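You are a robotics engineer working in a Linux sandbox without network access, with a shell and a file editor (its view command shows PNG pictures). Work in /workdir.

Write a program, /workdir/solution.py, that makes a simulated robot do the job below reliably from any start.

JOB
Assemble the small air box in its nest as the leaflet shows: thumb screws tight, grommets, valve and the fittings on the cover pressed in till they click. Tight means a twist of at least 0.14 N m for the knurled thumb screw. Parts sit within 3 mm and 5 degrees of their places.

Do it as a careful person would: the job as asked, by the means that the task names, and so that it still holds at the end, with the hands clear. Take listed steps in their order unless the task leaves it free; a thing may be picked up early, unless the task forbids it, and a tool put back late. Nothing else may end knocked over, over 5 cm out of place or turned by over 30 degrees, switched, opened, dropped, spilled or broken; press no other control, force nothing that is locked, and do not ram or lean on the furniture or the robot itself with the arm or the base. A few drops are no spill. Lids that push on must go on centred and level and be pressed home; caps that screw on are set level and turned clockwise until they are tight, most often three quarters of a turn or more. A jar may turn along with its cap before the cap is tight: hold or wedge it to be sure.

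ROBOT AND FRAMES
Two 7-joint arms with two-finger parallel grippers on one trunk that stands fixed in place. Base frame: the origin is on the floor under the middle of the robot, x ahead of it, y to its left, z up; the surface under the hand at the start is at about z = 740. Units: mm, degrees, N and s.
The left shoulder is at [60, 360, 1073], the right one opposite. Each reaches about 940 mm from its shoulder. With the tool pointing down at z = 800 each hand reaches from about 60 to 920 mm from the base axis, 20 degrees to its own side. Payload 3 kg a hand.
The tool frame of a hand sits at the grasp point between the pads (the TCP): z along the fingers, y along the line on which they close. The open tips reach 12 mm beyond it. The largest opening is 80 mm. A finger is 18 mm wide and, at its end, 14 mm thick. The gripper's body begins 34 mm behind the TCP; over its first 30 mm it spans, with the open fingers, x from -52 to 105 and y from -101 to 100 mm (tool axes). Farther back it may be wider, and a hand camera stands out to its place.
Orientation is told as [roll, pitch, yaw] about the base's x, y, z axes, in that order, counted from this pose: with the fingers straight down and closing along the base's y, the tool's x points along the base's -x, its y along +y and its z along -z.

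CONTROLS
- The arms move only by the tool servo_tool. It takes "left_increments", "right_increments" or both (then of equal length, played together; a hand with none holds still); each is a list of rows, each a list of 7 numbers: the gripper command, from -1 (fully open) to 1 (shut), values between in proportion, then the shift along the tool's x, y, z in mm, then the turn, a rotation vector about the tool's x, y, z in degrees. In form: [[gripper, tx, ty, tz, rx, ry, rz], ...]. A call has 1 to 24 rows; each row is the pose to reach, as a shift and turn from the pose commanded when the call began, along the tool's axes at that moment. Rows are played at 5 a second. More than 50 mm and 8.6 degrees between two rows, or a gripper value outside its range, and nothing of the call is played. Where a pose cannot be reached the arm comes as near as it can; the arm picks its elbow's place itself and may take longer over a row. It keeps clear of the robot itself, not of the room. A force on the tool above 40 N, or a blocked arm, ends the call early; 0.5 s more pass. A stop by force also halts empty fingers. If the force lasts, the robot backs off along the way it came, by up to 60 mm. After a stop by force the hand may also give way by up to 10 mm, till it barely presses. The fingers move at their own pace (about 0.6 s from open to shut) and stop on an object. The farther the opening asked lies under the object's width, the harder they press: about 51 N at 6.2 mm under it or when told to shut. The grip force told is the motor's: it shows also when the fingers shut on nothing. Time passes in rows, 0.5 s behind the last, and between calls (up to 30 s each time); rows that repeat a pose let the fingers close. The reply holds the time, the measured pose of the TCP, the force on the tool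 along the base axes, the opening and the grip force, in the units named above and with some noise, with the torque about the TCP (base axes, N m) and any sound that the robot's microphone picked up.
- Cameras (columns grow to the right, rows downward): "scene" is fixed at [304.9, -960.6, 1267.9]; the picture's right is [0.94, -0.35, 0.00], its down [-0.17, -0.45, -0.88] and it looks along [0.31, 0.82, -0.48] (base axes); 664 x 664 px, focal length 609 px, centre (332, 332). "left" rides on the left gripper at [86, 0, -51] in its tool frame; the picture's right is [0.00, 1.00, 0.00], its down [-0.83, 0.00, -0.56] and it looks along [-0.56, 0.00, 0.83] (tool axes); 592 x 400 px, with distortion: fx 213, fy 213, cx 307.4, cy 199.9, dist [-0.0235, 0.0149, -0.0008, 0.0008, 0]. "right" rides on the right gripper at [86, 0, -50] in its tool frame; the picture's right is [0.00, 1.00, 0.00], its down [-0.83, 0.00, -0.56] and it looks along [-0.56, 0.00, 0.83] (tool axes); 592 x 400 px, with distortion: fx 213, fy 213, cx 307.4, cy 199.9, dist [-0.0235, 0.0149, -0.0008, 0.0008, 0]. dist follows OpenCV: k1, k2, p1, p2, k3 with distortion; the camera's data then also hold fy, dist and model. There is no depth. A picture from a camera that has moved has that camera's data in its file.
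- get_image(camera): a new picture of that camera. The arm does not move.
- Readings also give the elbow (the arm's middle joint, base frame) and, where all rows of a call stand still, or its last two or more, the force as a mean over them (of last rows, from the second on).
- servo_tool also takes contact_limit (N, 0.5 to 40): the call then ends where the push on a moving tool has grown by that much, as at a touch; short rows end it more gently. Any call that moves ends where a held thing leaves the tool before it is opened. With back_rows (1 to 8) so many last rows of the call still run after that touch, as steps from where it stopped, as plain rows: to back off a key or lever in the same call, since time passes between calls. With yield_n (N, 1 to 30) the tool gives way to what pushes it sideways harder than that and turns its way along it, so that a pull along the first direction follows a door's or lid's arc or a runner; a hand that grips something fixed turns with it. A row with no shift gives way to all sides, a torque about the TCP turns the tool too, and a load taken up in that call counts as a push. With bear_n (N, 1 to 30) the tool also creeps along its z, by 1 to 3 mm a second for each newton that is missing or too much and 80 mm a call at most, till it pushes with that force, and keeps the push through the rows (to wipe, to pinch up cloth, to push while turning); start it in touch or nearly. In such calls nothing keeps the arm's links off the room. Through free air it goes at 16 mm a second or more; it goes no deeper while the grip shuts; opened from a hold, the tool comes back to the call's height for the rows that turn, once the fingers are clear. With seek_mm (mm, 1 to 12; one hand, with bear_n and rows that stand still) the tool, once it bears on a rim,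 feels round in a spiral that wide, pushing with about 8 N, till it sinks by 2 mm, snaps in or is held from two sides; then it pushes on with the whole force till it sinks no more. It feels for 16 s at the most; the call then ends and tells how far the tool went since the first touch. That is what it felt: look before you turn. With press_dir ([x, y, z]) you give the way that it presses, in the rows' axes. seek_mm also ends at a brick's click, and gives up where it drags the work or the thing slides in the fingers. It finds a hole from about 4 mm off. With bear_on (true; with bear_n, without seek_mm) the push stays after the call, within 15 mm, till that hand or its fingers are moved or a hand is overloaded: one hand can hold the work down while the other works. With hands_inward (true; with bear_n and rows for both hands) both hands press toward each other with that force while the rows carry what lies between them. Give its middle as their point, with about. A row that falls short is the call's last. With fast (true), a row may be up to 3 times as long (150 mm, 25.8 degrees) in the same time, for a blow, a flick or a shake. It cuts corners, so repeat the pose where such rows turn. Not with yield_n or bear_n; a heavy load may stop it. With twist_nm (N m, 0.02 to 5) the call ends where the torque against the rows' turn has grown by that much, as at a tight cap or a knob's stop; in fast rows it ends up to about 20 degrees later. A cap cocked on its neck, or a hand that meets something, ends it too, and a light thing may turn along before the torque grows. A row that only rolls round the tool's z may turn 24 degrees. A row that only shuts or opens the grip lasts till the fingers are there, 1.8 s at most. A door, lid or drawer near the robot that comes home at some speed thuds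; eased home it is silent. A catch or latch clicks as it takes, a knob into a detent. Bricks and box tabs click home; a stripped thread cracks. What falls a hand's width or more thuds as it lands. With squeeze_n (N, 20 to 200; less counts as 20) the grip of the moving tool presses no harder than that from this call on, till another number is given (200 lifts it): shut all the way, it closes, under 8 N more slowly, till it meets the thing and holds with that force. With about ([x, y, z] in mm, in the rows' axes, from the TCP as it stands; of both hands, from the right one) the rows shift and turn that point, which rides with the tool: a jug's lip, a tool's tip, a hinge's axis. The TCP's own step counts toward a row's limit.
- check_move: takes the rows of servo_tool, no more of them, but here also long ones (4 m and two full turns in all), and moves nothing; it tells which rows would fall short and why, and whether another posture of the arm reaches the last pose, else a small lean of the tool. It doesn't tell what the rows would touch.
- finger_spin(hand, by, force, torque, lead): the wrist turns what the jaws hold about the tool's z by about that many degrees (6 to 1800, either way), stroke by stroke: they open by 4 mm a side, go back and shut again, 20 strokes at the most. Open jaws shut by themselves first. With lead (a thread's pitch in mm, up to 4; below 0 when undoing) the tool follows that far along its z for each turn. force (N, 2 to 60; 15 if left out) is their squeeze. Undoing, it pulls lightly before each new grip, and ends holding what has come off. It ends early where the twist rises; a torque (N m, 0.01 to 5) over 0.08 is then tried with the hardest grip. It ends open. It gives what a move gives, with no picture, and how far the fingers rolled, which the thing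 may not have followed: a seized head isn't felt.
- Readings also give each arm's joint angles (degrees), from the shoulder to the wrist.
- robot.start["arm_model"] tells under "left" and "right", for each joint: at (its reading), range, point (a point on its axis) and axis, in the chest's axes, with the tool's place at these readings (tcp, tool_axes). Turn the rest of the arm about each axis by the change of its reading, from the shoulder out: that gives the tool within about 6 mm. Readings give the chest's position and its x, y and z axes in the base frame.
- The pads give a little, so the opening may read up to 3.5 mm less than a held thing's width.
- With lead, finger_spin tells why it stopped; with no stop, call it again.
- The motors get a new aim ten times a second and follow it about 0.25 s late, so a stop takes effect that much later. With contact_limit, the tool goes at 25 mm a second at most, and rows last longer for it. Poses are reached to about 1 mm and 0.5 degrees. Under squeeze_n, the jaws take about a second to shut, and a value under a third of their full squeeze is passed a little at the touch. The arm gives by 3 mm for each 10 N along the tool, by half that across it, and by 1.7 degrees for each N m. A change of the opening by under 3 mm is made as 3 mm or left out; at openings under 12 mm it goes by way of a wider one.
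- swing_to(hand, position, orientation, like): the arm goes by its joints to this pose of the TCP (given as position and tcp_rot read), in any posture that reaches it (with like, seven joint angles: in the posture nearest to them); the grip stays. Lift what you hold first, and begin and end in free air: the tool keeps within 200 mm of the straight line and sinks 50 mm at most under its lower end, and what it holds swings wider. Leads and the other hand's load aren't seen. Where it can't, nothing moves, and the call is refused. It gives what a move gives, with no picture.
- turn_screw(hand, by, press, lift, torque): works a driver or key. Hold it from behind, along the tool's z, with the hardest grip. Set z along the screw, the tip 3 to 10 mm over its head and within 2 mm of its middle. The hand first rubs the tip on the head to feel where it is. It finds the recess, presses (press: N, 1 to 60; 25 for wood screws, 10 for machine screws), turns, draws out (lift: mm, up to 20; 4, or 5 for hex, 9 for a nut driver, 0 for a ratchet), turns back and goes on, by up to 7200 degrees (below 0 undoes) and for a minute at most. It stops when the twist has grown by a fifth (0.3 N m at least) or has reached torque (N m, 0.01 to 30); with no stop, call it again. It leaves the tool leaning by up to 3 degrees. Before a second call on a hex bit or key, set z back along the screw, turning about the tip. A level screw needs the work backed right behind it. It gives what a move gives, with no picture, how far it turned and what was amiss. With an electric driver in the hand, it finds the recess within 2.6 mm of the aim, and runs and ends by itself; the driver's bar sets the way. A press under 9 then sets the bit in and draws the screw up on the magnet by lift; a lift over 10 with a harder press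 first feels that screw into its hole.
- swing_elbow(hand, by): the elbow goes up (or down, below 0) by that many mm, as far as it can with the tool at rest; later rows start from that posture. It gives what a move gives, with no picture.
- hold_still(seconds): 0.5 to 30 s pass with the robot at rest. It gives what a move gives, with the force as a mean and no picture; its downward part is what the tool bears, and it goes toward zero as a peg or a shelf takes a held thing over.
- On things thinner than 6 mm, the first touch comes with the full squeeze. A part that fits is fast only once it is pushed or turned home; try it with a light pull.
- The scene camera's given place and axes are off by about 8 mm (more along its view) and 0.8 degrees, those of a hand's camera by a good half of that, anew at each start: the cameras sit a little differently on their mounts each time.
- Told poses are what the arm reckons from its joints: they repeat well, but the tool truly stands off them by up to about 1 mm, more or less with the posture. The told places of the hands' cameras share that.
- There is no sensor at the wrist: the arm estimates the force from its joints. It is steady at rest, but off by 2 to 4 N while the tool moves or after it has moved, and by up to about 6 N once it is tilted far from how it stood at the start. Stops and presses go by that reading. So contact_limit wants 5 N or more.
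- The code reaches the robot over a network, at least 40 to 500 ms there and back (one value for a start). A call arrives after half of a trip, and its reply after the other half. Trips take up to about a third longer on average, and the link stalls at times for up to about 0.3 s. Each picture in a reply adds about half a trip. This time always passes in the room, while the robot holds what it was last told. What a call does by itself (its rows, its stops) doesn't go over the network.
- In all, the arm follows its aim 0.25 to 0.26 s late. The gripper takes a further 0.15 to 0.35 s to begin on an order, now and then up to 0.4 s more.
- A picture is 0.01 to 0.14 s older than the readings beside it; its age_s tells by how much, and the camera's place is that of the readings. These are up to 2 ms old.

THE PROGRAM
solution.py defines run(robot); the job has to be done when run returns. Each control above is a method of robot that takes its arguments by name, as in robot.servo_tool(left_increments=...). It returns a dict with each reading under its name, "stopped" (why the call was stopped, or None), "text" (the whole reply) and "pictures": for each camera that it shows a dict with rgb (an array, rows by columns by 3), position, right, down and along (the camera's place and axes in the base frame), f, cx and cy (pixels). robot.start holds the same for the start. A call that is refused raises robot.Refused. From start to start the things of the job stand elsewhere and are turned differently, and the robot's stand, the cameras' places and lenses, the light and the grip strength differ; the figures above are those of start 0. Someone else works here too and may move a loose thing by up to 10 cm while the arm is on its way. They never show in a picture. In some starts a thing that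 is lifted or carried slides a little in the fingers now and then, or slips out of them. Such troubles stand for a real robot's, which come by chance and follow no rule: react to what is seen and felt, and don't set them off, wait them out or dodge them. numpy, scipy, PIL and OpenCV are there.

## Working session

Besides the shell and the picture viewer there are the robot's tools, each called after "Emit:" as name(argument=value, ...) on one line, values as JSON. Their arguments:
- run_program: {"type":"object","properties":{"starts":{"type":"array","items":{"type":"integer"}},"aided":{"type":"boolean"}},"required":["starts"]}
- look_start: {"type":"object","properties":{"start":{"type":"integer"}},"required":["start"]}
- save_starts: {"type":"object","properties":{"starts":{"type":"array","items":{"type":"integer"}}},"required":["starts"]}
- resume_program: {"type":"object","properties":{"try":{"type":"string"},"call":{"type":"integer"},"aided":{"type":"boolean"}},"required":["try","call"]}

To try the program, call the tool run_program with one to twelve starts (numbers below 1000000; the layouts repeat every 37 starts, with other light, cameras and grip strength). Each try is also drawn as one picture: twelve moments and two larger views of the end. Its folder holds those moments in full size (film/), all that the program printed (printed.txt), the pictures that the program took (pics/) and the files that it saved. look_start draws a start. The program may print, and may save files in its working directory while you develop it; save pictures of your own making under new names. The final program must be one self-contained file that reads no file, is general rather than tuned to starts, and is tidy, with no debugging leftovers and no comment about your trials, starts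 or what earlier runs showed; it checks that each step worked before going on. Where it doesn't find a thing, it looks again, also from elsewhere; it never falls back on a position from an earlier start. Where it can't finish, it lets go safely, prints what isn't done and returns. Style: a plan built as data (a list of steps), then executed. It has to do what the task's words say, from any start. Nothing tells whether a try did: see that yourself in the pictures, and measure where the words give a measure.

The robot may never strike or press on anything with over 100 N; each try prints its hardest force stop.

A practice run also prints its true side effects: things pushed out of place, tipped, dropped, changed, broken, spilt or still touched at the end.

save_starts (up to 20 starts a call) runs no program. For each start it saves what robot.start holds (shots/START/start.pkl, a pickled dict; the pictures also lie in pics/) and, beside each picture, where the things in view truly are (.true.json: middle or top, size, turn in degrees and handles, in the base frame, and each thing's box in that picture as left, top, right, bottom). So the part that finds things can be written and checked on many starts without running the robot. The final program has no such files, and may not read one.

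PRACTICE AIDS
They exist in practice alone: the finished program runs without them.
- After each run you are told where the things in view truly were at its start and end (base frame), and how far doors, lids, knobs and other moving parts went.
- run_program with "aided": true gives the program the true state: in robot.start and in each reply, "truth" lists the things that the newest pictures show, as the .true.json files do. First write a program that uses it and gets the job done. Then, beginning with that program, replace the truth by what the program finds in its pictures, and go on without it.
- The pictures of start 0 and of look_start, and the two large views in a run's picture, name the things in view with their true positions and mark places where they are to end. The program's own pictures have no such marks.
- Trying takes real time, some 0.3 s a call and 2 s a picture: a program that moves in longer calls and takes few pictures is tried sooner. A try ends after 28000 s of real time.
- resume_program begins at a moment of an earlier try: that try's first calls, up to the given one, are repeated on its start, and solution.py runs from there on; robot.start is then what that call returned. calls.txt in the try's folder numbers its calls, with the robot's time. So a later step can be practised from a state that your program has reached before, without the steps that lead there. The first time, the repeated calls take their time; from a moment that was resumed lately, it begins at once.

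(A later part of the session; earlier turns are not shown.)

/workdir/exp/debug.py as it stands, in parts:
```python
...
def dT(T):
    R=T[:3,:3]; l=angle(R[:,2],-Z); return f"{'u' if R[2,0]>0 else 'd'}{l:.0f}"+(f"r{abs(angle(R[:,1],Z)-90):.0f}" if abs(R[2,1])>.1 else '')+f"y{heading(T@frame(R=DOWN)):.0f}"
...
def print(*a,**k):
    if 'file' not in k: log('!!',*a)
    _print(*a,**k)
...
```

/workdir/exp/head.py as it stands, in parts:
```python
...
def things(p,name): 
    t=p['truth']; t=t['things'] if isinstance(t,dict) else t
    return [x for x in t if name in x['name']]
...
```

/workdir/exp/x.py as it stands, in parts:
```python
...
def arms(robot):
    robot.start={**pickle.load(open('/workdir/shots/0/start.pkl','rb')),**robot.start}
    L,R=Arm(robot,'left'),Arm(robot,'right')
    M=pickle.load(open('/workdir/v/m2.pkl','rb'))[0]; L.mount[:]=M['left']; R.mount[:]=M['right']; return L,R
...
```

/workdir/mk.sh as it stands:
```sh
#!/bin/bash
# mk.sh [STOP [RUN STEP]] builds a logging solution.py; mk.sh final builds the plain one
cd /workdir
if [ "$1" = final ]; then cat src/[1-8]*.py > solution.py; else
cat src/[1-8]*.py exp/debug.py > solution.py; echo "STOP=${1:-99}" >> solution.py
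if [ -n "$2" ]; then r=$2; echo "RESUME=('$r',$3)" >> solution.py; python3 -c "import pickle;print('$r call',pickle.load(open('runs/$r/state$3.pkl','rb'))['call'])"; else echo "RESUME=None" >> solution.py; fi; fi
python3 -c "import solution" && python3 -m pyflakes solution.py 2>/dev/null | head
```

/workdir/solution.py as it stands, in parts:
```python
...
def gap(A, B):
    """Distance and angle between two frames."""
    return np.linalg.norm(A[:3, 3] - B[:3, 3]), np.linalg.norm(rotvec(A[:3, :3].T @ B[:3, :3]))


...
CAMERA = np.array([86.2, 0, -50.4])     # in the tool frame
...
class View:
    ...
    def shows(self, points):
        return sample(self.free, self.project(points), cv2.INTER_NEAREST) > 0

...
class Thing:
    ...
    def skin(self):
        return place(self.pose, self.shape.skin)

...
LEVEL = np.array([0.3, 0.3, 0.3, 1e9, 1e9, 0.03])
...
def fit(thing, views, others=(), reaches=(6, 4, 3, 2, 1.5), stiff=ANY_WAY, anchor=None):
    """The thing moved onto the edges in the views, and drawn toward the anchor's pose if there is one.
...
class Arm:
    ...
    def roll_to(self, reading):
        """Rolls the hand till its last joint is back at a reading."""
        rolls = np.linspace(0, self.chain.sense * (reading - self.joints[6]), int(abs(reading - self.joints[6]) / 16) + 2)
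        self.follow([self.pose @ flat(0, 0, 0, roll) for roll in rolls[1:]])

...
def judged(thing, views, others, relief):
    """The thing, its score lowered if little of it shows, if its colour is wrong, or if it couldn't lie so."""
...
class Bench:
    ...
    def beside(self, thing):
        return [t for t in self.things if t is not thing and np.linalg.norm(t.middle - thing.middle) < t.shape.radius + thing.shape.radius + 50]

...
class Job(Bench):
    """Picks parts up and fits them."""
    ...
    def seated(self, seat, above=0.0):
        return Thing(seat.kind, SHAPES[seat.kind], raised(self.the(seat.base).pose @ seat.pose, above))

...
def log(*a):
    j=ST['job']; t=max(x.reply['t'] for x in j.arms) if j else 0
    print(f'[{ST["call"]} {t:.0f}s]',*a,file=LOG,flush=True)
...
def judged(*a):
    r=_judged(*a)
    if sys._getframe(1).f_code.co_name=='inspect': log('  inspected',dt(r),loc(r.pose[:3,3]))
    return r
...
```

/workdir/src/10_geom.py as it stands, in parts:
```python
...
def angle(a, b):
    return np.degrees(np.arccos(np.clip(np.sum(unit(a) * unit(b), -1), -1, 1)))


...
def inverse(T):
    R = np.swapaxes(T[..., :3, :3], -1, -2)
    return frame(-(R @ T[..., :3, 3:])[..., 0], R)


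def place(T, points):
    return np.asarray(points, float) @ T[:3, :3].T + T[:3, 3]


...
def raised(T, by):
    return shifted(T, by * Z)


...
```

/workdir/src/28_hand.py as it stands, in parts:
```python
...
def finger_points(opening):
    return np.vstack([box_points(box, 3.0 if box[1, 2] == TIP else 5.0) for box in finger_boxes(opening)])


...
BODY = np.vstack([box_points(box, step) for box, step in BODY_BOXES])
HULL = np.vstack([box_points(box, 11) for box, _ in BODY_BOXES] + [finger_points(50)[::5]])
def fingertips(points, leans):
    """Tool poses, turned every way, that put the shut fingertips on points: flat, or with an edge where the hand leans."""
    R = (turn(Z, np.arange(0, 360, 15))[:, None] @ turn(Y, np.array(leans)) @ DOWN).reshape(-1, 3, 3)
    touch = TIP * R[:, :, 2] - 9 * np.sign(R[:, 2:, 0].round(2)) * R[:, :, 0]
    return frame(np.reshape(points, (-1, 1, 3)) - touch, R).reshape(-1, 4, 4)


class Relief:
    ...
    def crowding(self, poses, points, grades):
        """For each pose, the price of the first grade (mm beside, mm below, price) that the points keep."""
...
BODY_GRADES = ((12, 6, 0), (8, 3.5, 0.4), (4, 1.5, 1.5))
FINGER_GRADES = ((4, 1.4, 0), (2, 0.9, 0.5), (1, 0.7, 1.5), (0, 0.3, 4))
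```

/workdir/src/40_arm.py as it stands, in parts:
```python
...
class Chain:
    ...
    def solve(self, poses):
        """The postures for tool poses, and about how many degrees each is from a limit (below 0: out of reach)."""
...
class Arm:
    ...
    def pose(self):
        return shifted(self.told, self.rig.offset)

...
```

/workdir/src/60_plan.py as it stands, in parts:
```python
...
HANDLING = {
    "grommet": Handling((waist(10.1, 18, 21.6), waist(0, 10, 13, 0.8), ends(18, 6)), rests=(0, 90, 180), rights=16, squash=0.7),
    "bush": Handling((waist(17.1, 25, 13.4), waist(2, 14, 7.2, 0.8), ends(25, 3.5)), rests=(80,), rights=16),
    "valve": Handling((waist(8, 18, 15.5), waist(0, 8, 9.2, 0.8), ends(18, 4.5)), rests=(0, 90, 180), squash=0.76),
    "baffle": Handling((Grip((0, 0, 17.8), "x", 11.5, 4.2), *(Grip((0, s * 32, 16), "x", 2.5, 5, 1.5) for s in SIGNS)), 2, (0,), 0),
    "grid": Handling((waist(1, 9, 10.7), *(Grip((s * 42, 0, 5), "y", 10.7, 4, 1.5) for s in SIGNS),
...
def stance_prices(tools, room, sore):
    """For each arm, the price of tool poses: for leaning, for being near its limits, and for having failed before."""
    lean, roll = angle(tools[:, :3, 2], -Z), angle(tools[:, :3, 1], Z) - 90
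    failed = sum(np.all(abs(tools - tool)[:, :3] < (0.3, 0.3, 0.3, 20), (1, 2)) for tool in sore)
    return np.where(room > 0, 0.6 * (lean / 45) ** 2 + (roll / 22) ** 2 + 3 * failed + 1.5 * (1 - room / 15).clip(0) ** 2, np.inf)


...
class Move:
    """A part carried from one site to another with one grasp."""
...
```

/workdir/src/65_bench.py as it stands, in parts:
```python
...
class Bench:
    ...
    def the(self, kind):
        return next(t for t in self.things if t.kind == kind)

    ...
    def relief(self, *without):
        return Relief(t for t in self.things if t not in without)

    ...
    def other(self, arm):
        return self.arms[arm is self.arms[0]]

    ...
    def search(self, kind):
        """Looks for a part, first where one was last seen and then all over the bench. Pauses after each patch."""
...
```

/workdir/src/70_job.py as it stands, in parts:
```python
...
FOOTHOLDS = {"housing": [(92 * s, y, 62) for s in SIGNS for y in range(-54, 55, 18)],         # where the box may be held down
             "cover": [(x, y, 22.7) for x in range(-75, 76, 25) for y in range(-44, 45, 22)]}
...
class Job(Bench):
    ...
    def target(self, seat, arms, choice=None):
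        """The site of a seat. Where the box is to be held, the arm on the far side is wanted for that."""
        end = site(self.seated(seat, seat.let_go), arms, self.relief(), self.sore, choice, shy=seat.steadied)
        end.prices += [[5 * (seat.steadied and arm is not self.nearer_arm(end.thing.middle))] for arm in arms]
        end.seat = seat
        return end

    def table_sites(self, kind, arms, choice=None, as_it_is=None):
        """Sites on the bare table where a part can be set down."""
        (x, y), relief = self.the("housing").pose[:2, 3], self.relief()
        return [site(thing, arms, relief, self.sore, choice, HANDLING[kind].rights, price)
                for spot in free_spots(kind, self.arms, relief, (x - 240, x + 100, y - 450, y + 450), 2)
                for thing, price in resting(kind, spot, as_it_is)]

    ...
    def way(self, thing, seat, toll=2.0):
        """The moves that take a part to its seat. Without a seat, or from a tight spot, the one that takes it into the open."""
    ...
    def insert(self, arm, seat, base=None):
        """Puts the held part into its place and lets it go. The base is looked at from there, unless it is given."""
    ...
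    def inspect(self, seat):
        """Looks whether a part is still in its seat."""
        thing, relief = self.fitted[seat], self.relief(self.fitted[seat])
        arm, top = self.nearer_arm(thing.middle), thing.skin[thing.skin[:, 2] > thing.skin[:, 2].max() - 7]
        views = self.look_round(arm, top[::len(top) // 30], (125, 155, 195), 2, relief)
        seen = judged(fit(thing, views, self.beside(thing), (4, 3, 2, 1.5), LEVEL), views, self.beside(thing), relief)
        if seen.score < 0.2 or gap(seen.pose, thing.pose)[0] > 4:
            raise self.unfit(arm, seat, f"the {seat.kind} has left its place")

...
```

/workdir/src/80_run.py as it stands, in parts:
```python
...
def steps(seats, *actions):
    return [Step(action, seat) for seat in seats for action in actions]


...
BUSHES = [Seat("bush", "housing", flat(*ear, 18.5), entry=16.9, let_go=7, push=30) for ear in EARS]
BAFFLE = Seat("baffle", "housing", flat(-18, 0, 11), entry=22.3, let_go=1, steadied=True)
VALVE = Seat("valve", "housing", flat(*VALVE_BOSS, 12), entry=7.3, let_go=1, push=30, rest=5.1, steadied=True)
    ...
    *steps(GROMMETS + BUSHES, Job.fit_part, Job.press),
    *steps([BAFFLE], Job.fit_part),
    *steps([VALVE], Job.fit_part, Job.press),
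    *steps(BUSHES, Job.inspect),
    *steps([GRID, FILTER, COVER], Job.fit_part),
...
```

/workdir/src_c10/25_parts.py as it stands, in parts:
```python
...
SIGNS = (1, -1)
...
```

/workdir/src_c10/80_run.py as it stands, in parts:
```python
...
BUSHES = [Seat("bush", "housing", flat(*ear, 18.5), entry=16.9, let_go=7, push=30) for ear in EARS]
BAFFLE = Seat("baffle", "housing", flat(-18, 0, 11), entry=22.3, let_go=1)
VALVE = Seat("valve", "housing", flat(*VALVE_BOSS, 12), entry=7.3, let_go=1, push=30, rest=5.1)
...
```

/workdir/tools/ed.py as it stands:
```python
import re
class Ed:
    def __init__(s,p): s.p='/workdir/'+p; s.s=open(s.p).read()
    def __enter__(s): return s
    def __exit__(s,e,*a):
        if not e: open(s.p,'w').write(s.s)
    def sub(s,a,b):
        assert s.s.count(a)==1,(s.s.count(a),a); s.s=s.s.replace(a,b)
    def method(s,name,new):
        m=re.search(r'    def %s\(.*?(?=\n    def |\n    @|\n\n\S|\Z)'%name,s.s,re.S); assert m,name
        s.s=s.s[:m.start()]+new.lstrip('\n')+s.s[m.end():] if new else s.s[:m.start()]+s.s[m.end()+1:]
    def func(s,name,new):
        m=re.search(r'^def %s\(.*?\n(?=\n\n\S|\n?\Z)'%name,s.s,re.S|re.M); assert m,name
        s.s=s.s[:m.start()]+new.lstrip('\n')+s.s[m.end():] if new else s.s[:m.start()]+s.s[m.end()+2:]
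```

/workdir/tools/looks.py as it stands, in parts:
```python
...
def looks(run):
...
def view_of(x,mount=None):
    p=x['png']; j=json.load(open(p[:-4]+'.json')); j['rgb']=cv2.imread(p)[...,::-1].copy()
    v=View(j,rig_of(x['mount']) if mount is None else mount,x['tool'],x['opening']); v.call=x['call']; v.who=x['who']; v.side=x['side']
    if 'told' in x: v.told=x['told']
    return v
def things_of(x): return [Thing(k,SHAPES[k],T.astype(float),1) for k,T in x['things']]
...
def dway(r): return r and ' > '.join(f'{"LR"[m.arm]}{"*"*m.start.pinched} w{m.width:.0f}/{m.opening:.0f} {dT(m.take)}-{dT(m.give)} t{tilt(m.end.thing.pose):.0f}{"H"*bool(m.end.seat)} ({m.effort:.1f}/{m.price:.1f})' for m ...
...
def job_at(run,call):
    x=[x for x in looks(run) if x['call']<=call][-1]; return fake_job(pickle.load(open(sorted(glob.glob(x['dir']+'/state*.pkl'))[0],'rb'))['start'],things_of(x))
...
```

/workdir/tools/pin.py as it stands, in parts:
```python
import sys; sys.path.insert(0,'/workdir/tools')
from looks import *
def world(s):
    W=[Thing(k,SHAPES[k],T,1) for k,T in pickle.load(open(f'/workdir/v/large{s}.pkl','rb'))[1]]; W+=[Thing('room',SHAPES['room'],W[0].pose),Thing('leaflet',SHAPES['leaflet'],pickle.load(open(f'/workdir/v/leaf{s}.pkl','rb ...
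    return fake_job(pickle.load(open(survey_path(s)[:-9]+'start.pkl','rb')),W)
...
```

```bash
cd /workdir && export OMP_NUM_THREADS=1 OPENBLAS_NUM_THREADS=1 && cat > /tmp/e.py <<'E'
import sys; sys.path.insert(0,'/workdir/tools')
from ed import Ed
with Ed('src/70_job.py') as e:
    e.sub('''        (x, y), relief = self.the("housing").pose[:2, 3], self.relief()
''','''        (x, y), relief = self.the("housing").pose[:2, 3], self.relief()
        wide, count = (600, 4) if HANDLING[kind].large else (450, 2)
''')
    e.sub("y - 450, y + 450), 2)","y - wide, y + wide), count)")
E
python3 /tmp/e.py; cat > /tmp/a.py <<'E'
import sys; sys.path.insert(0,'/workdir/tools')
from pin import *
for s in (21,28):
    j=world(s); print(dway(j.way(j.the('grid'),None)))
j=world(1); H=j.things[0].pose; relief=j.relief()
for a in (0,1):
  arm=j.arms[a]; helper=j.other(arm)
  t=j.target(BAFFLE,[arm]); m=Move(t,t); print(arm.side,dT(m.give),place(inverse(H),m.give[:3,3]))
  poses=[raised(m.give,h) for h in np.linspace(-1,55,4)]
  own=KDTree(np.vstack([place(p,HULL) for p in poses]))
  for pts in (FOOTHOLDS['housing'],[(x,60*s,62) for x in range(-90,91,15) for s in SIGNS]):
    tools=fingertips(place(H,pts),(-35,-28,28,35))
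    apart=(place(poses[0],-230*Z)-tools[:,:3,3]+230*tools[:,:3,2])[:,1]*arm.chain.side
    pr=stance_prices(tools,helper.chain.solve(tools)[1]-10,[])+relief.crowding(tools,BODY,BODY_GRADES)+relief.crowding(raised(tools,4),finger_points(0),FINGER_GRADES)
    R=[]
    for k in np.flatnonzero(pr<np.inf):
        p=place(tools[k],np.vstack([BODY,finger_points(0)[::20]])); R.append((own.query([p,p+30*Z,p+60*Z],distance_upper_bound=50)[0].min(),k))
    for L in (28,35):
      for r,k in [x for x in sorted(R)[::-1] if abs(angle(tools[x[1],:3,2],-Z)-L)<1 and apart[x[1]]>100][:2]: print('  %.0f apart %.0f pr %.1f'%(r,apart[k],pr[k]),dT(tools[k]),place(inverse(H),tools[k,:3,3]).round())
E
python3 /tmp/a.py
```

```text
L w11/25 u0y-174-d0y0 t0 (0.3/0.3)
L w11/25 d0y-0-d0y0 t0 (0.3/0.3)
left d0y-0 [-18.    0.   35.3]
  5 apart 216 pr 0.2 d28y90 [90. 54. 77.]
  5 apart 216 pr 0.4 d28y90 [ 90. -54.  77.]
  7 apart 110 pr 0.4 d35y180 [92. 54. 77.]
  7 apart 224 pr 0.4 d35y120 [92. 54. 77.]
  5 apart 108 pr 0.2 d28y180 [90. 58. 77.]
  5 apart 210 pr 0.2 d28y105 [88. 59. 77.]
  8 apart 201 pr 0.4 d35y135 [90. 60. 77.]
  8 apart 222 pr 0.4 d35y120 [90. 60. 77.]
right d0y-0 [-18.    0.   35.3]
  2 apart 165 pr 0.2 d28y-120 [-90.  53.  77.]
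  2 apart 149 pr 0.2 d28y-135 [-90.  34.  77.]
  3 apart 140 pr 0.4 d35y-150 [-92.  54.  77.]
  3 apart 167 pr 0.4 d35y-135 [-92.  54.  77.]
  2 apart 174 pr 0.2 d28y-105 [-88.  59.  77.]
  1 apart 125 pr 0.2 d28y-150 [-89.  58.  77.]
  4 apart 106 pr 0.4 d35y-165 [-90.  60.  77.]
  3 apart 138 pr 0.4 d35y-150 [-90.  60.  77.]
```

```bash
cd /workdir && export OMP_NUM_THREADS=1 OPENBLAS_NUM_THREADS=1 && cat > /tmp/e.py <<'E'
import sys; sys.path.insert(0,'/workdir/tools')
from ed import Ed
with Ed('src/80_run.py') as e:
    e.sub('entry=22.3, let_go=1, steadied=True)','entry=22.3, let_go=1)')
    e.sub('''    *steps([BAFFLE], Job.fit_part),
''','''    *steps([BAFFLE], Job.fit_part),
    *steps(BUSHES, Job.inspect),
''')
E
python3 /tmp/e.py; ./mk.sh; python3 -c "
import solution as s
print([(i,str(x)) for i,x in enumerate(s.PLAN) if i in (13,14,17,18,19,22,23,24,25,37,41,51,54)])"; cat > /tmp/a.py <<'E'
import sys; sys.path.insert(0,'/workdir/tools')
from looks import *
# inspect test on recorded views: bushes present / absent
j=job_at('042_start123',642); L=looks('042_start123')
for seat in BUSHES:
    t=j.seated(seat); out=[]
    for x in L:
        if x['who']!='look_round' or x['held']: continue
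        eye=place(x['tool'],CAMERA)
        if np.linalg.norm(eye-t.middle)>200: continue
        v=view_of(x)
        if not v.shows(t.skin[::20]).all(): continue
        th=things_of(x); there=[o for o in th if o.kind=='bush' and gap(o.pose,t.pose)[0]<3]; j.things=[o for o in th if o not in there]
        s=judged(fit(t,[v],j.beside(t),(4,3,2,1.5),LEVEL),[v],j.beside(t),j.relief())
        out.append(f"{x['call']}{'+' if there else '-'}{s.score:.2f}")
    print(*out[:45])
E
python3 /tmp/a.py
```

```text
[(13, 'fit part (baffle)'), (14, 'inspect (bush)'), (17, 'fit part (valve)'), (18, 'press (valve)'), (19, 'inspect (bush)'), (22, 'fit part (grid)'), (23, 'fit part (filter)'), (24, 'fit part (cover)'), (25, 'locate base (screw)'), (37, 'tighten (screw)'), (41, 'fit part (bung)'), (51, 'inspect (bush)'), (54, 'hands clear')]
298-0.00 301-0.00 306-0.00 603+0.30 656+0.00 658+0.00 662+0.00 672-0.00 674-0.00 1542+0.58 1596+0.49 1796+0.64
56-0.00 603+0.11 762+0.56 1295+0.21 1297+0.61 1391+0.68 1502+0.46 1504+0.14
404-0.00 407-0.00 1014+0.14 1115+0.15 1502+0.34 1504+0.14 1544+0.40 1592+0.65 1603+0.44 1605+0.42 1640+0.59 1732+0.36 1794+0.67
```

```bash
cd /workdir && sed -i 's/if seen.score < 0.2 or gap(seen.pose, thing.pose)\[0\] > 4:/if seen.score < 0.12 or gap(seen.pose, thing.pose)[0] > 4:/' src/70_job.py && ./mk.sh 19 042_start123 14 && cat >> solution.py <<'E'
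_run=run
def run(robot):
    _run(robot); a=ST['job'].arms[0]; q=a.joints[6]
    a.roll_to(q+100); log('roll',q,a.joints); a.roll_to(q); log('roll',a.joints)
E
```

```text
042_start123 call 608
```

Emit:
resume_program(try="042_start123", call=642)

```text
start 123: the program ran to its end; ended at 2155 s after 587 calls; force stops 8, the hardest at 89 N; side effects: none; picture: runs/049_start123/film.png
truly, at the start (base frame, mm): water baffle middle [658.0, -430.0, 751.0], turned 113.0 degrees; support grid middle [769.0, 461.0, 744.0], turned 173.0 degrees; small filter element middle [510.0, 433.0, 758.0], turned 119.0 degrees; small air box cover middle [474.0, -189.0, 769.0], turned 92.0 degrees; brass bush middle [669.0, 201.0, 752.0], turned -94.0 degrees; brass bush middle [672.0, 21.0, 755.0], turned -2.0 degrees; brass bush middle [773.0, -56.0, 752.0], turned 48.0 degrees; flow straightener middle [820.0, -175.0, 753.0], turned 21.0 degrees; mounting grommet middle [475.0, 270.0, 749.0], turned -52.0 degrees; mounting grommet middle [680.0, 362.0, 749.0], turned -70.0 degrees; mounting grommet middle [730.0, -238.0, 762.0], turned -76.0 degrees; knurled thumb screw middle [745.0, 261.0, 748.0], turned 21.0 degrees; knurled thumb screw middle [746.0, 307.0, 748.0], turned -140.0 degrees; knurled thumb screw middle [805.0, -240.0, 748.0], turned -22.0 degrees; knurled thumb screw middle [744.0, -159.0, 764.0], turned -163.0 degrees; drain valve middle [669.0, 286.0, 749.0], turned -118.0 degrees
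truly, at the end (base frame, mm): water baffle middle [561.0, 118.0, 762.0], turned -90.0 degrees; support grid middle [769.0, 461.0, 744.0], turned 173.0 degrees; small filter element middle [510.0, 433.0, 758.0], turned 119.0 degrees; small air box cover middle [474.0, -190.0, 769.0], turned 92.0 degrees; brass bush middle [594.0, -18.0, 771.0], turned 88.0 degrees; brass bush middle [526.0, 217.0, 771.0], turned -9.0 degrees; brass bush middle [527.0, -18.0, 771.0], turned -80.0 degrees; flow straightener middle [820.0, -175.0, 753.0], turned 21.0 degrees; mounting grommet middle [527.0, -19.0, 766.0], turned -114.0 degrees; mounting grommet middle [525.0, 217.0, 766.0], turned -135.0 degrees; mounting grommet middle [595.0, -18.0, 766.0], turned 95.0 degrees; knurled thumb screw middle [745.0, 261.0, 748.0], turned 21.0 degrees; knurled thumb screw middle [746.0, 307.0, 748.0], turned -140.0 degrees; knurled thumb screw middle [805.0, -240.0, 748.0], turned -22.0 degrees; knurled thumb screw middle [744.0, -159.0, 764.0], turned -163.0 degrees; blanking bung middle [689.0, -54.0, 750.0], turned -174.0 degrees
fit part (valve): the valve does not go in
press (bush): the bush does not sit as deep as it should
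press (bush): the bush does not sit as deep as it should
press (bush): the bush does not sit as deep as it should
FAILED at 19 t=2133 cpu=93 mem=255
```

```bash
cd /workdir; grep -v "swing\|load \|sighted" runs/049_start123/log.txt | cut -c1-150 | awk 'NR<=75' | cut -d' ' -f1,3- | tr -s ' '; tail -3 runs/049_start123/log.txt
```

```text
[609 STEP 14 inspect bush try 1 cpu 1
[614 inspected bush[525.4 218.1 770.3] t0 s0.71 [-118.6 -34.6 17.8]
[615 STEP 15 inspect bush try 1 cpu 1
[622 inspected bush[525.4 -18.2 770.8] t0 s0.73 [117.6 -34.6 18.3]
[623 STEP 16 inspect bush try 1 cpu 2
[628 inspected bush[593.4 -18.2 770.8] t0 s0.72 [117.7 33.4 18.3]
[629 STEP 17 fit_part valve try 1 cpu 2
[643 measured valve[669.8 286.5 750.9] t12 s0.00 local [-187. 109.7 10.9] moved 2.3 12 (was s0.45)
[643 REFUTED valve[669. 285.5 749. ] t0 s0.45
[643 look over [519. 819. 136. 436.]
[662 measured screw[745.8 307.3 747.8] t75 s0.46 local [-207.9 185.8 7.8] moved 1.5 0 (was s0.46)
[662 measured screw[745.9 259.9 747.9] t75 s0.39 local [-160.5 185.9 7.9] moved 0.5 2 (was s0.43)
[662 stock(8 views): valve[535.8 156. 763.3] t0 s0.59 | missing []
[669 measured valve[536.6 156.2 763.4] t7 s0.68 local [-56.7 -23.4 23.4] moved 0.8 7 (was s0.59)
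[669 way L w16/20 u3y-45-u7y-45 t0H (4.0/7.9)
[677 feel -0.8 z778.0 xy[0.2 0. ] 
[679 grip True w15.0/15.5 gf22.1
[681 insert
[683 steady
[686 feel 7.5 z819.4 xy[-0.5 0. ] touch
[687 bear(20,){'bear_on': True} d[ 0.4 0.3 -0.2] z819.2 F[-3.5 -2.5 19.2]
[687 steadied ('right', 'd28y135', array([90. , 52.3, 79.2]))
[696 feel 4.5 z791.8 xy[-0.4 -0.1] touch
[698 feel 14.9 z791.4 xy[ 0.1 -0.2] touch
[699 stopped: stopped in row 3 (left hand): it sank and bears again, or is held from two sides; the commanded pose is now the measured one
[699 bear(20, 3){'seek_mm': 3} d[-0.3 -2.8 -3.4] z788.0 F[-2.5 -0.3 0.1]
[710 feel 8.1 z795.6 xy[ 0.6 -0.6] touch
[714 feel 19.1 z795.8 xy[-0. 0.] touch
[715 stopped: stopped in row 3 (left hand): it sank and bears again, or is held from two sides; the commanded pose is now the measured one
[715 bear(20, 3){'seek_mm': 3} d[-0.2 -2.2 -7.6] z788.2 F[-1.8 -0.7 2.1]
[722 feel 8.3 z795.6 xy[-0.1 -0.7] touch
[726 feel 19.1 z795.6 xy[ 0.1 -0.3] touch
[727 stopped: stopped in row 3 (left hand): it sank and bears again, or is held from two sides; the commanded pose is now the measured one
[727 bear(20, 3){'seek_mm': 3} d[-0.4 -2. -8.2] z787.4 F[-1.2 -1.9 0. ]
[729 !! fit part (valve): the valve does not go in
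[731 set_down
[737 stopped: stopped in row 9 (left hand): the force on the tool passed its limit at 40 N (the readings are from after the stop); the com
[737 feel 0.3 z763.7 xy[-1.1 0.2] touch
[739 released at [ 109.9 -181.1 -1.6] tilt 0.2
[740 STEP 17 fit_part valve try 2 cpu 15
[750 measured valve[377.4 -12.1 749. ] t0 s0.61 local [ 111.6 -182.6 9. ] moved 2.8 0 (was s0.43)
[750 way L w16/30 d7y165-d7y135 t0H (0.6/5.1)
[758 feel -0.4 z761.4 xy[ 0.3 -0.6] 
[760 grip True w14.4/15.5 gf17.9
[762 insert
[764 steady
[767 feel 7.8 z819.7 xy[ 0.4 -0.5] touch
[768 bear(20,){'bear_on': True} d[ 0.2 0.2 -0.2] z819.5 F[-3.9 -1.5 18.7]
[768 steadied ('right', 'd28y120', array([90.3, 53.5, 79.5]))
[781 feel 4.3 z789.9 xy[-0.3 -0.4] touch
[785 feel 14.9 z789.7 xy[0.2 0. ] touch
[786 stopped: stopped in row 3 (left hand): it sank and bears again, or is held from two sides; the commanded pose is now the measured one
[786 bear(20, 3){'seek_mm': 3} d[-2.5 0.9 -7.4] z782.3 F[-2.8 0. -0.3]
[787 stopped: stopped in row 1 (right hand): the force on the tool passed its limit at 89 N (the readings are from after the stop); the co
[788 heard pop
[788 released at [-57.6 -25. 19.3] tilt 2.3
[789 STEP 2 press grommet try 1 cpu 23
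[789 stance left False
[790 STEP 4 press grommet try 1 cpu 23
[790 stance left False
[791 STEP 6 press grommet try 1 cpu 23
[791 stance left False
[792 STEP 8 press bush try 1 cpu 23
[792 stance left d0y-105
[800 feel 0.4 z791.9 xy[ 0.3 -0.2] 
[809 measured bush[529.1 214.1 772.1] t28 s0.00 local [-114.7 -30.9 32.1] moved 4.7 28 (was s0.36)
[809 REFUTED bush[526. 217.5 771. ] t0 s0.36
[809 !! press (bush): the bush does not sit as deep as it should
[810 STEP 2 press grommet try 1 cpu 24
[810 stance left d0y-90
[812 feel 4.3 z787.3 xy[ 0.2 -0.4] touch
[813 bear(30, 8) d[ 0.4 -0.1 0.1] z787.4 F[-7.3 2.2 30.1]
[814 bear(15,) d[-0.4 -0.1 0. ] z787.4 F[-2.8 0.7 14.3]
[815 stopped: stopped in row 9 (left hand): the force on the tool passed its limit at 40 N (the readings are from after the stop); the com
[816 bear(8,) d[ 0.1 -0.2 -0.1] z787.1 F[-2.3 1.5 7.3]
[1193 2150s] !! FAILED at 19 t=2133 cpu=93 mem=255
[1194 2152s] roll -20.9 [-40.6, -40.7, 21.6, 163.3, 16.6, 56.2, 67.1]
[1195 2154s] roll [-23.1, -38.2, 3.2, 163.7, 2.3, 54.4, -9.8]
```

```bash
cd /workdir && ls runs/049_start123 | head -20; sed -n '1,3p' runs/049_start123/calls.txt | cut -c1-200; grep -E "^ *(69[4-9]|78[1-8])\b" runs/049_start123/calls.txt | cut -c1-330; grep -n "STEP\|!!" runs/049_start123/log.txt | awk -F'] ' '{print $2}' | cut -c1-40 | tail -32 | tr '\n' ';'
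```

```text
calls.txt
film
film.png
log.txt
looks.pkl
pics
printed.txt
solution.py
state10.pkl
state11.pkl
state12.pkl
state14.pkl
state15.pkl
state16.pkl
state17.pkl
state18.pkl
state2.pkl
state4.pkl
state6.pkl
state7.pkl
1 2.1 s servo_tool
2 3.9 s servo_tool
3 4.2 s get_image
694 1130.8 s swing_elbow
695 1134.2 s servo_tool
696 1134.4 s get_image
697 1137.6 s swing_elbow
698 1139.7 s servo_tool
699 1140.0 s get_image
781 1295.2 s swing_elbow
782 1296.3 s swing_elbow
783 1299.8 s servo_tool
784 1300.1 s get_image
785 1306.6 s swing_elbow
786 1307.7 s swing_elbow
787 1309.7 s servo_tool
788 1310.0 s get_image
STEP 14 inspect bush try 1 cpu 1;STEP 15 inspect bush try 1 cpu 1;STEP 16 inspect bush try 1 cpu 2;STEP 17 fit_part valve try 1 cpu 2;!! fit part (valve): the valve does not ;STEP 17 fit_part valve try 2 cpu 15;STEP 2 press grommet try 1 cpu 23;STEP 4 press grommet try 1 cpu 23;STEP 6 press grommet try 1 cpu 23;STEP 8 press bush try 1 cpu 23;!! press (bush): the bush does not sit a;STEP 2 press grommet try 1 cpu 24;STEP 7 fit_part bush try 1 cpu 24;STEP 8 press bush try 2 cpu 36;STEP 10 press bush try 1 cpu 36;!! press (bush): the bush does not sit a;STEP 4 press grommet try 1 cpu 37;STEP 9 fit_part bush try 1 cpu 37;STEP 10 press bush try 2 cpu 78;STEP 12 press bush try 1 cpu 78;!! press (bush): the bush does not sit a;STEP 6 press grommet try 1 cpu 79;STEP 11 fit_part bush try 1 cpu 79;STEP 12 press bush try 2 cpu 91;STEP 14 inspect bush try 1 cpu 92;STEP 15 inspect bush try 1 cpu 92;STEP 16 inspect bush try 1 cpu 92;STEP 18 press valve try 1 cpu 93;!! FAILED at 19 t=2133 cpu=93 mem=255;
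```

```bash
cd /workdir && cat > /tmp/a.py <<'E'
import glob,re,collections
F=collections.defaultdict(list); P=[]; N=collections.Counter()
for p in sorted(glob.glob('runs/0[234]*/log.txt')):
    run=p.split('/')[1]
    if 43<=int(run[:3])<=48: continue
    step=''; prev=[]
    for l in open(p):
        m=re.search(r'STEP (\d+) (\S+) (\S*)',l)
        if m: step=m[2]+' '+m[3]; N[step]+=1
        m=re.search(r'passed its limit at (\d+)',l)
        if m: F[step].append(int(m[1]))
        if 'heard' in l and 'pop' in l: P.append((run,step,[re.sub(r'\s+',' ',x.split(']',1)[1])[:46] for x in prev[-2:]]))
        if 'swing' not in l: prev.append(l)
for k,v in F.items(): print(k,N[k],len(v),sorted(v)[-6:])
for p in P: print(*p)
print({k:v for k,v in N.items() if k.split()[0] in('start_screw','tighten') or k in('fit_part valve','fit_part baffle','fit_part cover','fit_part cap')})
E
python3 /tmp/a.py; cat exp/head.py | cut -c1-220; ls exp
```

```text
fit_part grommet 131 11 [40, 40, 40, 40, 40, 44]
fit_part bush 112 1 [40]
fit_part filter 14 2 [40, 40]
fit_part valve 31 3 [40, 40, 89]
press grommet 100 24 [45, 46, 46, 47, 50, 51]
press bush 69 6 [40, 40, 40, 40, 40, 40]
press valve 15 4 [40, 41, 41, 44]
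fit_part cover 15 1 [40]
press straightener 4 1 [40]
027_start0 fit_part screw [' load [ 0.1 0. -0.2] [-0. 0.2 -0. ] s0.63 w20.', ' sighted cover [-0. 0.3 0.4] -0.0 s0.60 n1 ']
027_start0 fit_part screw [' heard pop ', ' feel 0.1 z845.3 xy[-0.5 -1.8] touch ']
027_start0 run_down screw [' sighted cover [ 0.4 -0.2 0.3] -0.7 s0.57 n1 ', ' feel -0.3 z846.0 xy[ 0.4 -0.3] ']
027_start0 run_down screw [' spin 1.0 z847.0 ', ' !! run_down: a screw does not draw tight ']
027_start0 run_down screw [' spin 1.0 z846.1 ', ' !! run_down: a screw does not draw tight ']
027_start3 fit_part bush [' released at [122.7 34.2 24.3] tilt 0.1 ', ' press, top at 795.5 ']
032_start105 fit_part screw [' feel 8.7 z853.5 xy[-0.2 0.4] touch ', ' feel -0.2 z844.6 xy[-0.1 -0.3] ']
032_start105 fit_part screw [' feel -0.2 z844.6 xy[-0.1 -0.3] ', ' heard pop ']
032_start110 fit_part screw [' sighted cover [-0.2 0.6 -0.2] -0.4 s0.48 n1 ', ' feel 0.1 z847.6 xy[0.4 0.4] ']
032_start110 run_down screw [' feel -0.4 z846.3 xy[-0.4 0. ] ', ' grip True w20.4/21.3 gf32.2 ']
032_start74 tighten screw [' sighted cover [ 1.8 -0.7 0.1] -0.3 s0.53 n1 ', ' feel -0.4 z840.8 xy[0.4 0.7] ']
032_start74 tighten screw [' heard pop ', ' jaws 0 tz-0.09 ']
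032_start74 press bush [' STEP 10 press bush try 2 cpu 96 ', ' feel 5.6 z797.1 xy[-0. -1.2] touch ']
032_start77 fit_part cover [' load [-0.1 -0.2 -0.1] [ 0. -0.1 0.1] s0.56 w4', ' feel 0.0 z855.7 xy[-0.3 0.8] touch ']
032_start79 fit_part grommet [' feel -0.3 z778.0 xy[-0.2 -0.3] ', ' grip True w19.9/21.6 gf27.6 ']
032_start79 fit_part grommet [' feel -0.5 z779.5 xy[ 0.8 -0.3] ', ' grip True w21.1/21.6 gf27.3 ']
032_start79 fit_part grommet [' load [ 0.1 -0.3 -0.1] [ 0.1 7.7 -0. ] s0.46 w', ' insert ']
032_start81 fit_part baffle [' way L* w76/80 u1y175-u1y175 t0 (4.5/6.0) ', ' feel -0.4 z772.9 xy[ 0.1 -0. ] ']
042_start115 fit_part grommet [' load [-0.1 -0. -0.1] [-0.1 6.2 0. ] s0.39 w19', ' insert ']
042_start115 fit_part grommet [' feel -0.5 z779.0 xy[-0.5 0. ] ', ' grip True w21.1/21.6 gf27.3 ']
042_start115 fit_part grommet [' load [-0.2 0.1 -0.1] [ 0.1 5.6 -0. ] s0.42 w2', ' insert ']
042_start117 tighten screw [' stopped: stopped in row 1 (right hand): the h', ' grip True w20.5/21.3 gf33.4 ']
042_start122 press valve [' stopped: stopped in row 3 (left hand): the fo', ' bear(30, 8) d[ 0.7 0.6 -0.5] z782.6 F[ 0.4 0.']
042_start122 tighten screw [' stopped: stopped in row 1 (left hand): the he', ' grip True w20.5/21.3 gf33.6 ']
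042_start123 fit_part valve [' sighted housing [-0.7 0.6 0.4] -0.0 s0.45 n1 ', ' feel 0.2 z784.6 xy[-0.4 -0.3] ']
049_start123 fit_part valve [" bear(20, 3){'seek_mm': 3} d[-2.5 0.9 -7.4] z7", ' stopped: stopped in row 1 (right hand): the f']
{'fit_part baffle': 23, 'fit_part valve': 31, 'fit_part cover': 15, 'tighten screw': 29, 'fit_part cap': 4, 'start_screw screw': 15}

import pickle,sys
np.set_printoptions(precision=1,suppress=True,linewidth=200)
def begin(robot,run):
    import glob
    d=pickle.load(open(sorted(glob.glob(f'/workdir/runs/{run}/state*.pkl'))[0],'rb')); robot.start={**d['start'],**robot.start}
    arms=[Arm(robot,s,set()) for s in ('left','right')]
    for a,m in zip(arms,d['mounts']): a.rig.mount,a.rig.offset=m
    return arms
OUT=open('out.txt','w')
def out(*a): print(*a,file=OUT,flush=True)
def show(arm,tag):
    r=arm.reply; s=arm.side; out(tag,'t%.1f'%r['t'],r[s+'_position'],'F',r[s+'_force'],'w',r[s+'_gripper_width'],r[s+'_finger_force'],r.get('heard') or '',(r.get('stopped') or '')[:60])
def truth(robot,names=('grommet','housing','cover','filter','bush','sleeve'),cam='scene'):
    p=robot.get_image(camera=cam); t=p.get('truth') or []; t=t['things'] if isinstance(t,dict) else t
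    out('   ',p.get('heard') or '',*[f"{x['name'].split()[-1][:4]}{[round(v) for v in x['centre']]}t{x.get('tilt')}".replace(' ','') for x in t if any(n in x['name'] for n in names)])
    return t
def seis(robot,tag='',cam='scene',names=('grommet','housing','cover','bush','screw')):
    p=robot.get_image(camera=cam); t=p.get('truth') or []; t=t['things'] if isinstance(t,dict) else t
    h=[w for w in ('pop','snap','thud','click') if w in str(p.get('heard'))+p.get('text','')[:0]]
    out('   ',tag,*h,*[f"{x['name'].split()[-1][:2]}{x['centre'][0]:.0f},{x['centre'][1]:.0f},{x['centre'][2]:.0f}t{x.get('tilt')}y{x['yaw']:.0f}" for x in t if any(n in x['name'] for n in names) and ('screw' not in x['n
    return p
def things(p,name): 
    t=p['truth']; t=t['things'] if isinstance(t,dict) else t
    return [x for x in t if name in x['name']]
class Seis:
    def __init__(s,robot): s.r=robot; s.b=None; s()
    def __call__(s):
        p=s.r.get_image(camera='scene'); b=[(np.array(x['centre']),x['yaw']) for x in things(p,'bush')]; old,s.b=s.b,b; s.p=p
        d=[] if old is None else [abs((y-min(old,key=lambda o:np.linalg.norm(o[0]-c))[1]+180)%360-180) if abs(c[2]-771)<2 else -1 for c,y in b]
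        f=lambda n:' '.join(f"{x['centre'][0]:.0f},{x['centre'][1]:.0f},{x['centre'][2]:.0f}t{x.get('tilt')}" for x in things(p,n) if x['centre'][2]>770)
        return f"[{' '.join('%.0f'%v for v in d)}] sc {f('screw')} co {f('cover')} ho {f('housing')}"
def where(S,*names): return ' '.join(n[:2]+' '+' '.join("%.0f,%.0f,%.0ft%s"%(*x['centre'],x.get('tilt')) for x in things(S.p,n)) for n in names)
def go(A,T,**k): return A.play(between(A.pose,T,12)+[T],**k)
base.py
debug.py
e1.py
e2.py
head.py
pop.py
survey.py
x.py
```

```bash
cd /workdir && ls -d runs/04[3-8]*; awk '/^def run/{f=1} f' runs/047_start123/solution.py | tail -32 | cut -c1-240; head -12 runs/047_start123/out.txt | cut -c1-200
```

```text
runs/043_start123
runs/044_start123
runs/045_start123
runs/046_start123
runs/047_start123
runs/048_start123
    p=robot.get_image(camera=cam); t=p.get('truth') or []; t=t['things'] if isinstance(t,dict) else t
    h=[w for w in ('pop','snap','thud','click') if w in str(p.get('heard'))+p.get('text','')[:0]]
    out('   ',tag,*h,*[f"{x['name'].split()[-1][:2]}{x['centre'][0]:.0f},{x['centre'][1]:.0f},{x['centre'][2]:.0f}t{x.get('tilt')}y{x['yaw']:.0f}" for x in t if any(n in x['name'] for n in names) and ('screw' not in x['name'] or x['centre']
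    return p
def things(p,name): 
    t=p['truth']; t=t['things'] if isinstance(t,dict) else t
    return [x for x in t if name in x['name']]
class Seis:
    def __init__(s,robot): s.r=robot; s.b=None; s()
    def __call__(s):
        p=s.r.get_image(camera='scene'); b=[(np.array(x['centre']),x['yaw']) for x in things(p,'bush')]; old,s.b=s.b,b; s.p=p
        d=[] if old is None else [abs((y-min(old,key=lambda o:np.linalg.norm(o[0]-c))[1]+180)%360-180) if abs(c[2]-771)<2 else -1 for c,y in b]
        f=lambda n:' '.join(f"{x['centre'][0]:.0f},{x['centre'][1]:.0f},{x['centre'][2]:.0f}t{x.get('tilt')}" for x in things(p,n) if x['centre'][2]>770)
        return f"[{' '.join('%.0f'%v for v in d)}] sc {f('screw')} co {f('cover')} ho {f('housing')}"
def where(S,*names): return ' '.join(n[:2]+' '+' '.join("%.0f,%.0f,%.0ft%s"%(*x['centre'],x.get('tilt')) for x in things(S.p,n)) for n in names)
def go(A,T,**k): return A.play(between(A.pose,T,12)+[T],**k)

def run(robot):
    L,R=begin(robot,'042_start123'); L.asked=0.76*15.5
    S=Seis(robot); top=L.pose; cmd=[top]
    H=frame((560,6,815),turn(Z,90)@turn(Y,-28)@DOWN); out(R.chain.solve(H[None]))
    R.follow(R.chain.sweep(R.pose,raised(H,90)),0); R.move(raised(H,8)); R.feel(raised(H,-6)); show(R,'touch')
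    R.bear(20,6,bear_on=True); show(R,'bear'); out(S()[:12])
    def to(T,n=1,hold=1,**k):
        steps=inverse(cmd[0])@np.array(between(cmd[0],T,n)+[T]*hold)
        rows=np.c_[np.full(len(steps),1-L.asked/40),steps[:,:3,3],rotvec(steps[:,:3,:3])]
        L.read(robot.servo_tool(left_increments=rows.tolist(),**k)); cmd[0]=L.pose if L.trouble else T
    def rep(tag): r=L.reply; out(tag,np.round(L.pose[:3,3]-top[:3,3],1),r['left_force'],r['right_force'],r.get('heard') or '',L.trouble[30:60],S()[:12],where(S,'valve','baffle'))
    for d in [(1,0),(-1,0),(0,1),(0,-1),(1,0),(-1,0),(1,1),(-1,-1),(1.5,0),(-1.5,0)]:
        T=shifted(top,(*d,0)); to(T,5)
        to(raised(T,-6.5),1.5); rep(f'{d}')
        to(T,2); rep('     up')
(array([[  35.1,   58.7,   59.3,   26.5, -107.9]]), array([19.9]))
touch t1044.6 [559.9, 6.2, 818.0] F [1.4, -0.2, 0.7] w 0.0 37.9  stopped in row 5 (right hand): the force on the tool changed
bear t1046.6 [560.2, 6.5, 817.8] F [-4.3, -3.2, 19.9] w 0.0 38.1  
[0 0 0] sc  
(1, 0) [ 0.9 -0.4 -4.9] [-1.5, 0.3, 5.5] [-4.2, -3.3, 19.6]   [0 0 0] sc   va 538,156,768t3 ba 560,118,762t0
     up [0.6 0.1 0. ] [-1.0, -0.4, -0.4] [-4.3, -3.4, 19.9]   [0 0 0] sc   va 537,156,773t3 ba 560,118,762t0
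(-1, 0) [ 0.4  0.  -5. ] [1.9, 1.1, 4.6] [-4.1, -3.1, 20.0]   [0 0 0] sc   va 537,156,768t2 ba 560,118,762t0
     up [-1.5  0.   0.2] [-1.0, -0.2, -0.5] [-4.2, -3.1, 20.1]   [0 0 0] sc   va 536,156,773t2 ba 560,118,762t0
(0, 1) [-0.3  0.6 -4.7] [-0.8, -0.1, 2.9] [-3.9, -2.9, 19.7]   [0 0 0] sc   va 537,156,768t3 ba 560,118,762t0
     up [-0.7  1.1  0. ] [-0.4, 1.7, -0.3] [-3.9, -3.1, 19.5]   [0 0 0] sc   va 537,157,773t3 ba 560,118,762t0
(0, -1) [-0.1  0.  -5. ] [-0.1, 3.8, 5.9] [-3.7, -2.9, 19.7]   [0 0 0] sc   va 537,156,768t3 ba 560,118,762t0
     up [-0.4 -1.2  0.2] [-1.1, 0.7, -0.3] [-3.9, -3.1, 19.8]   [0 0 0] sc   va 537,155,773t2 ba 560,118,762t0
```

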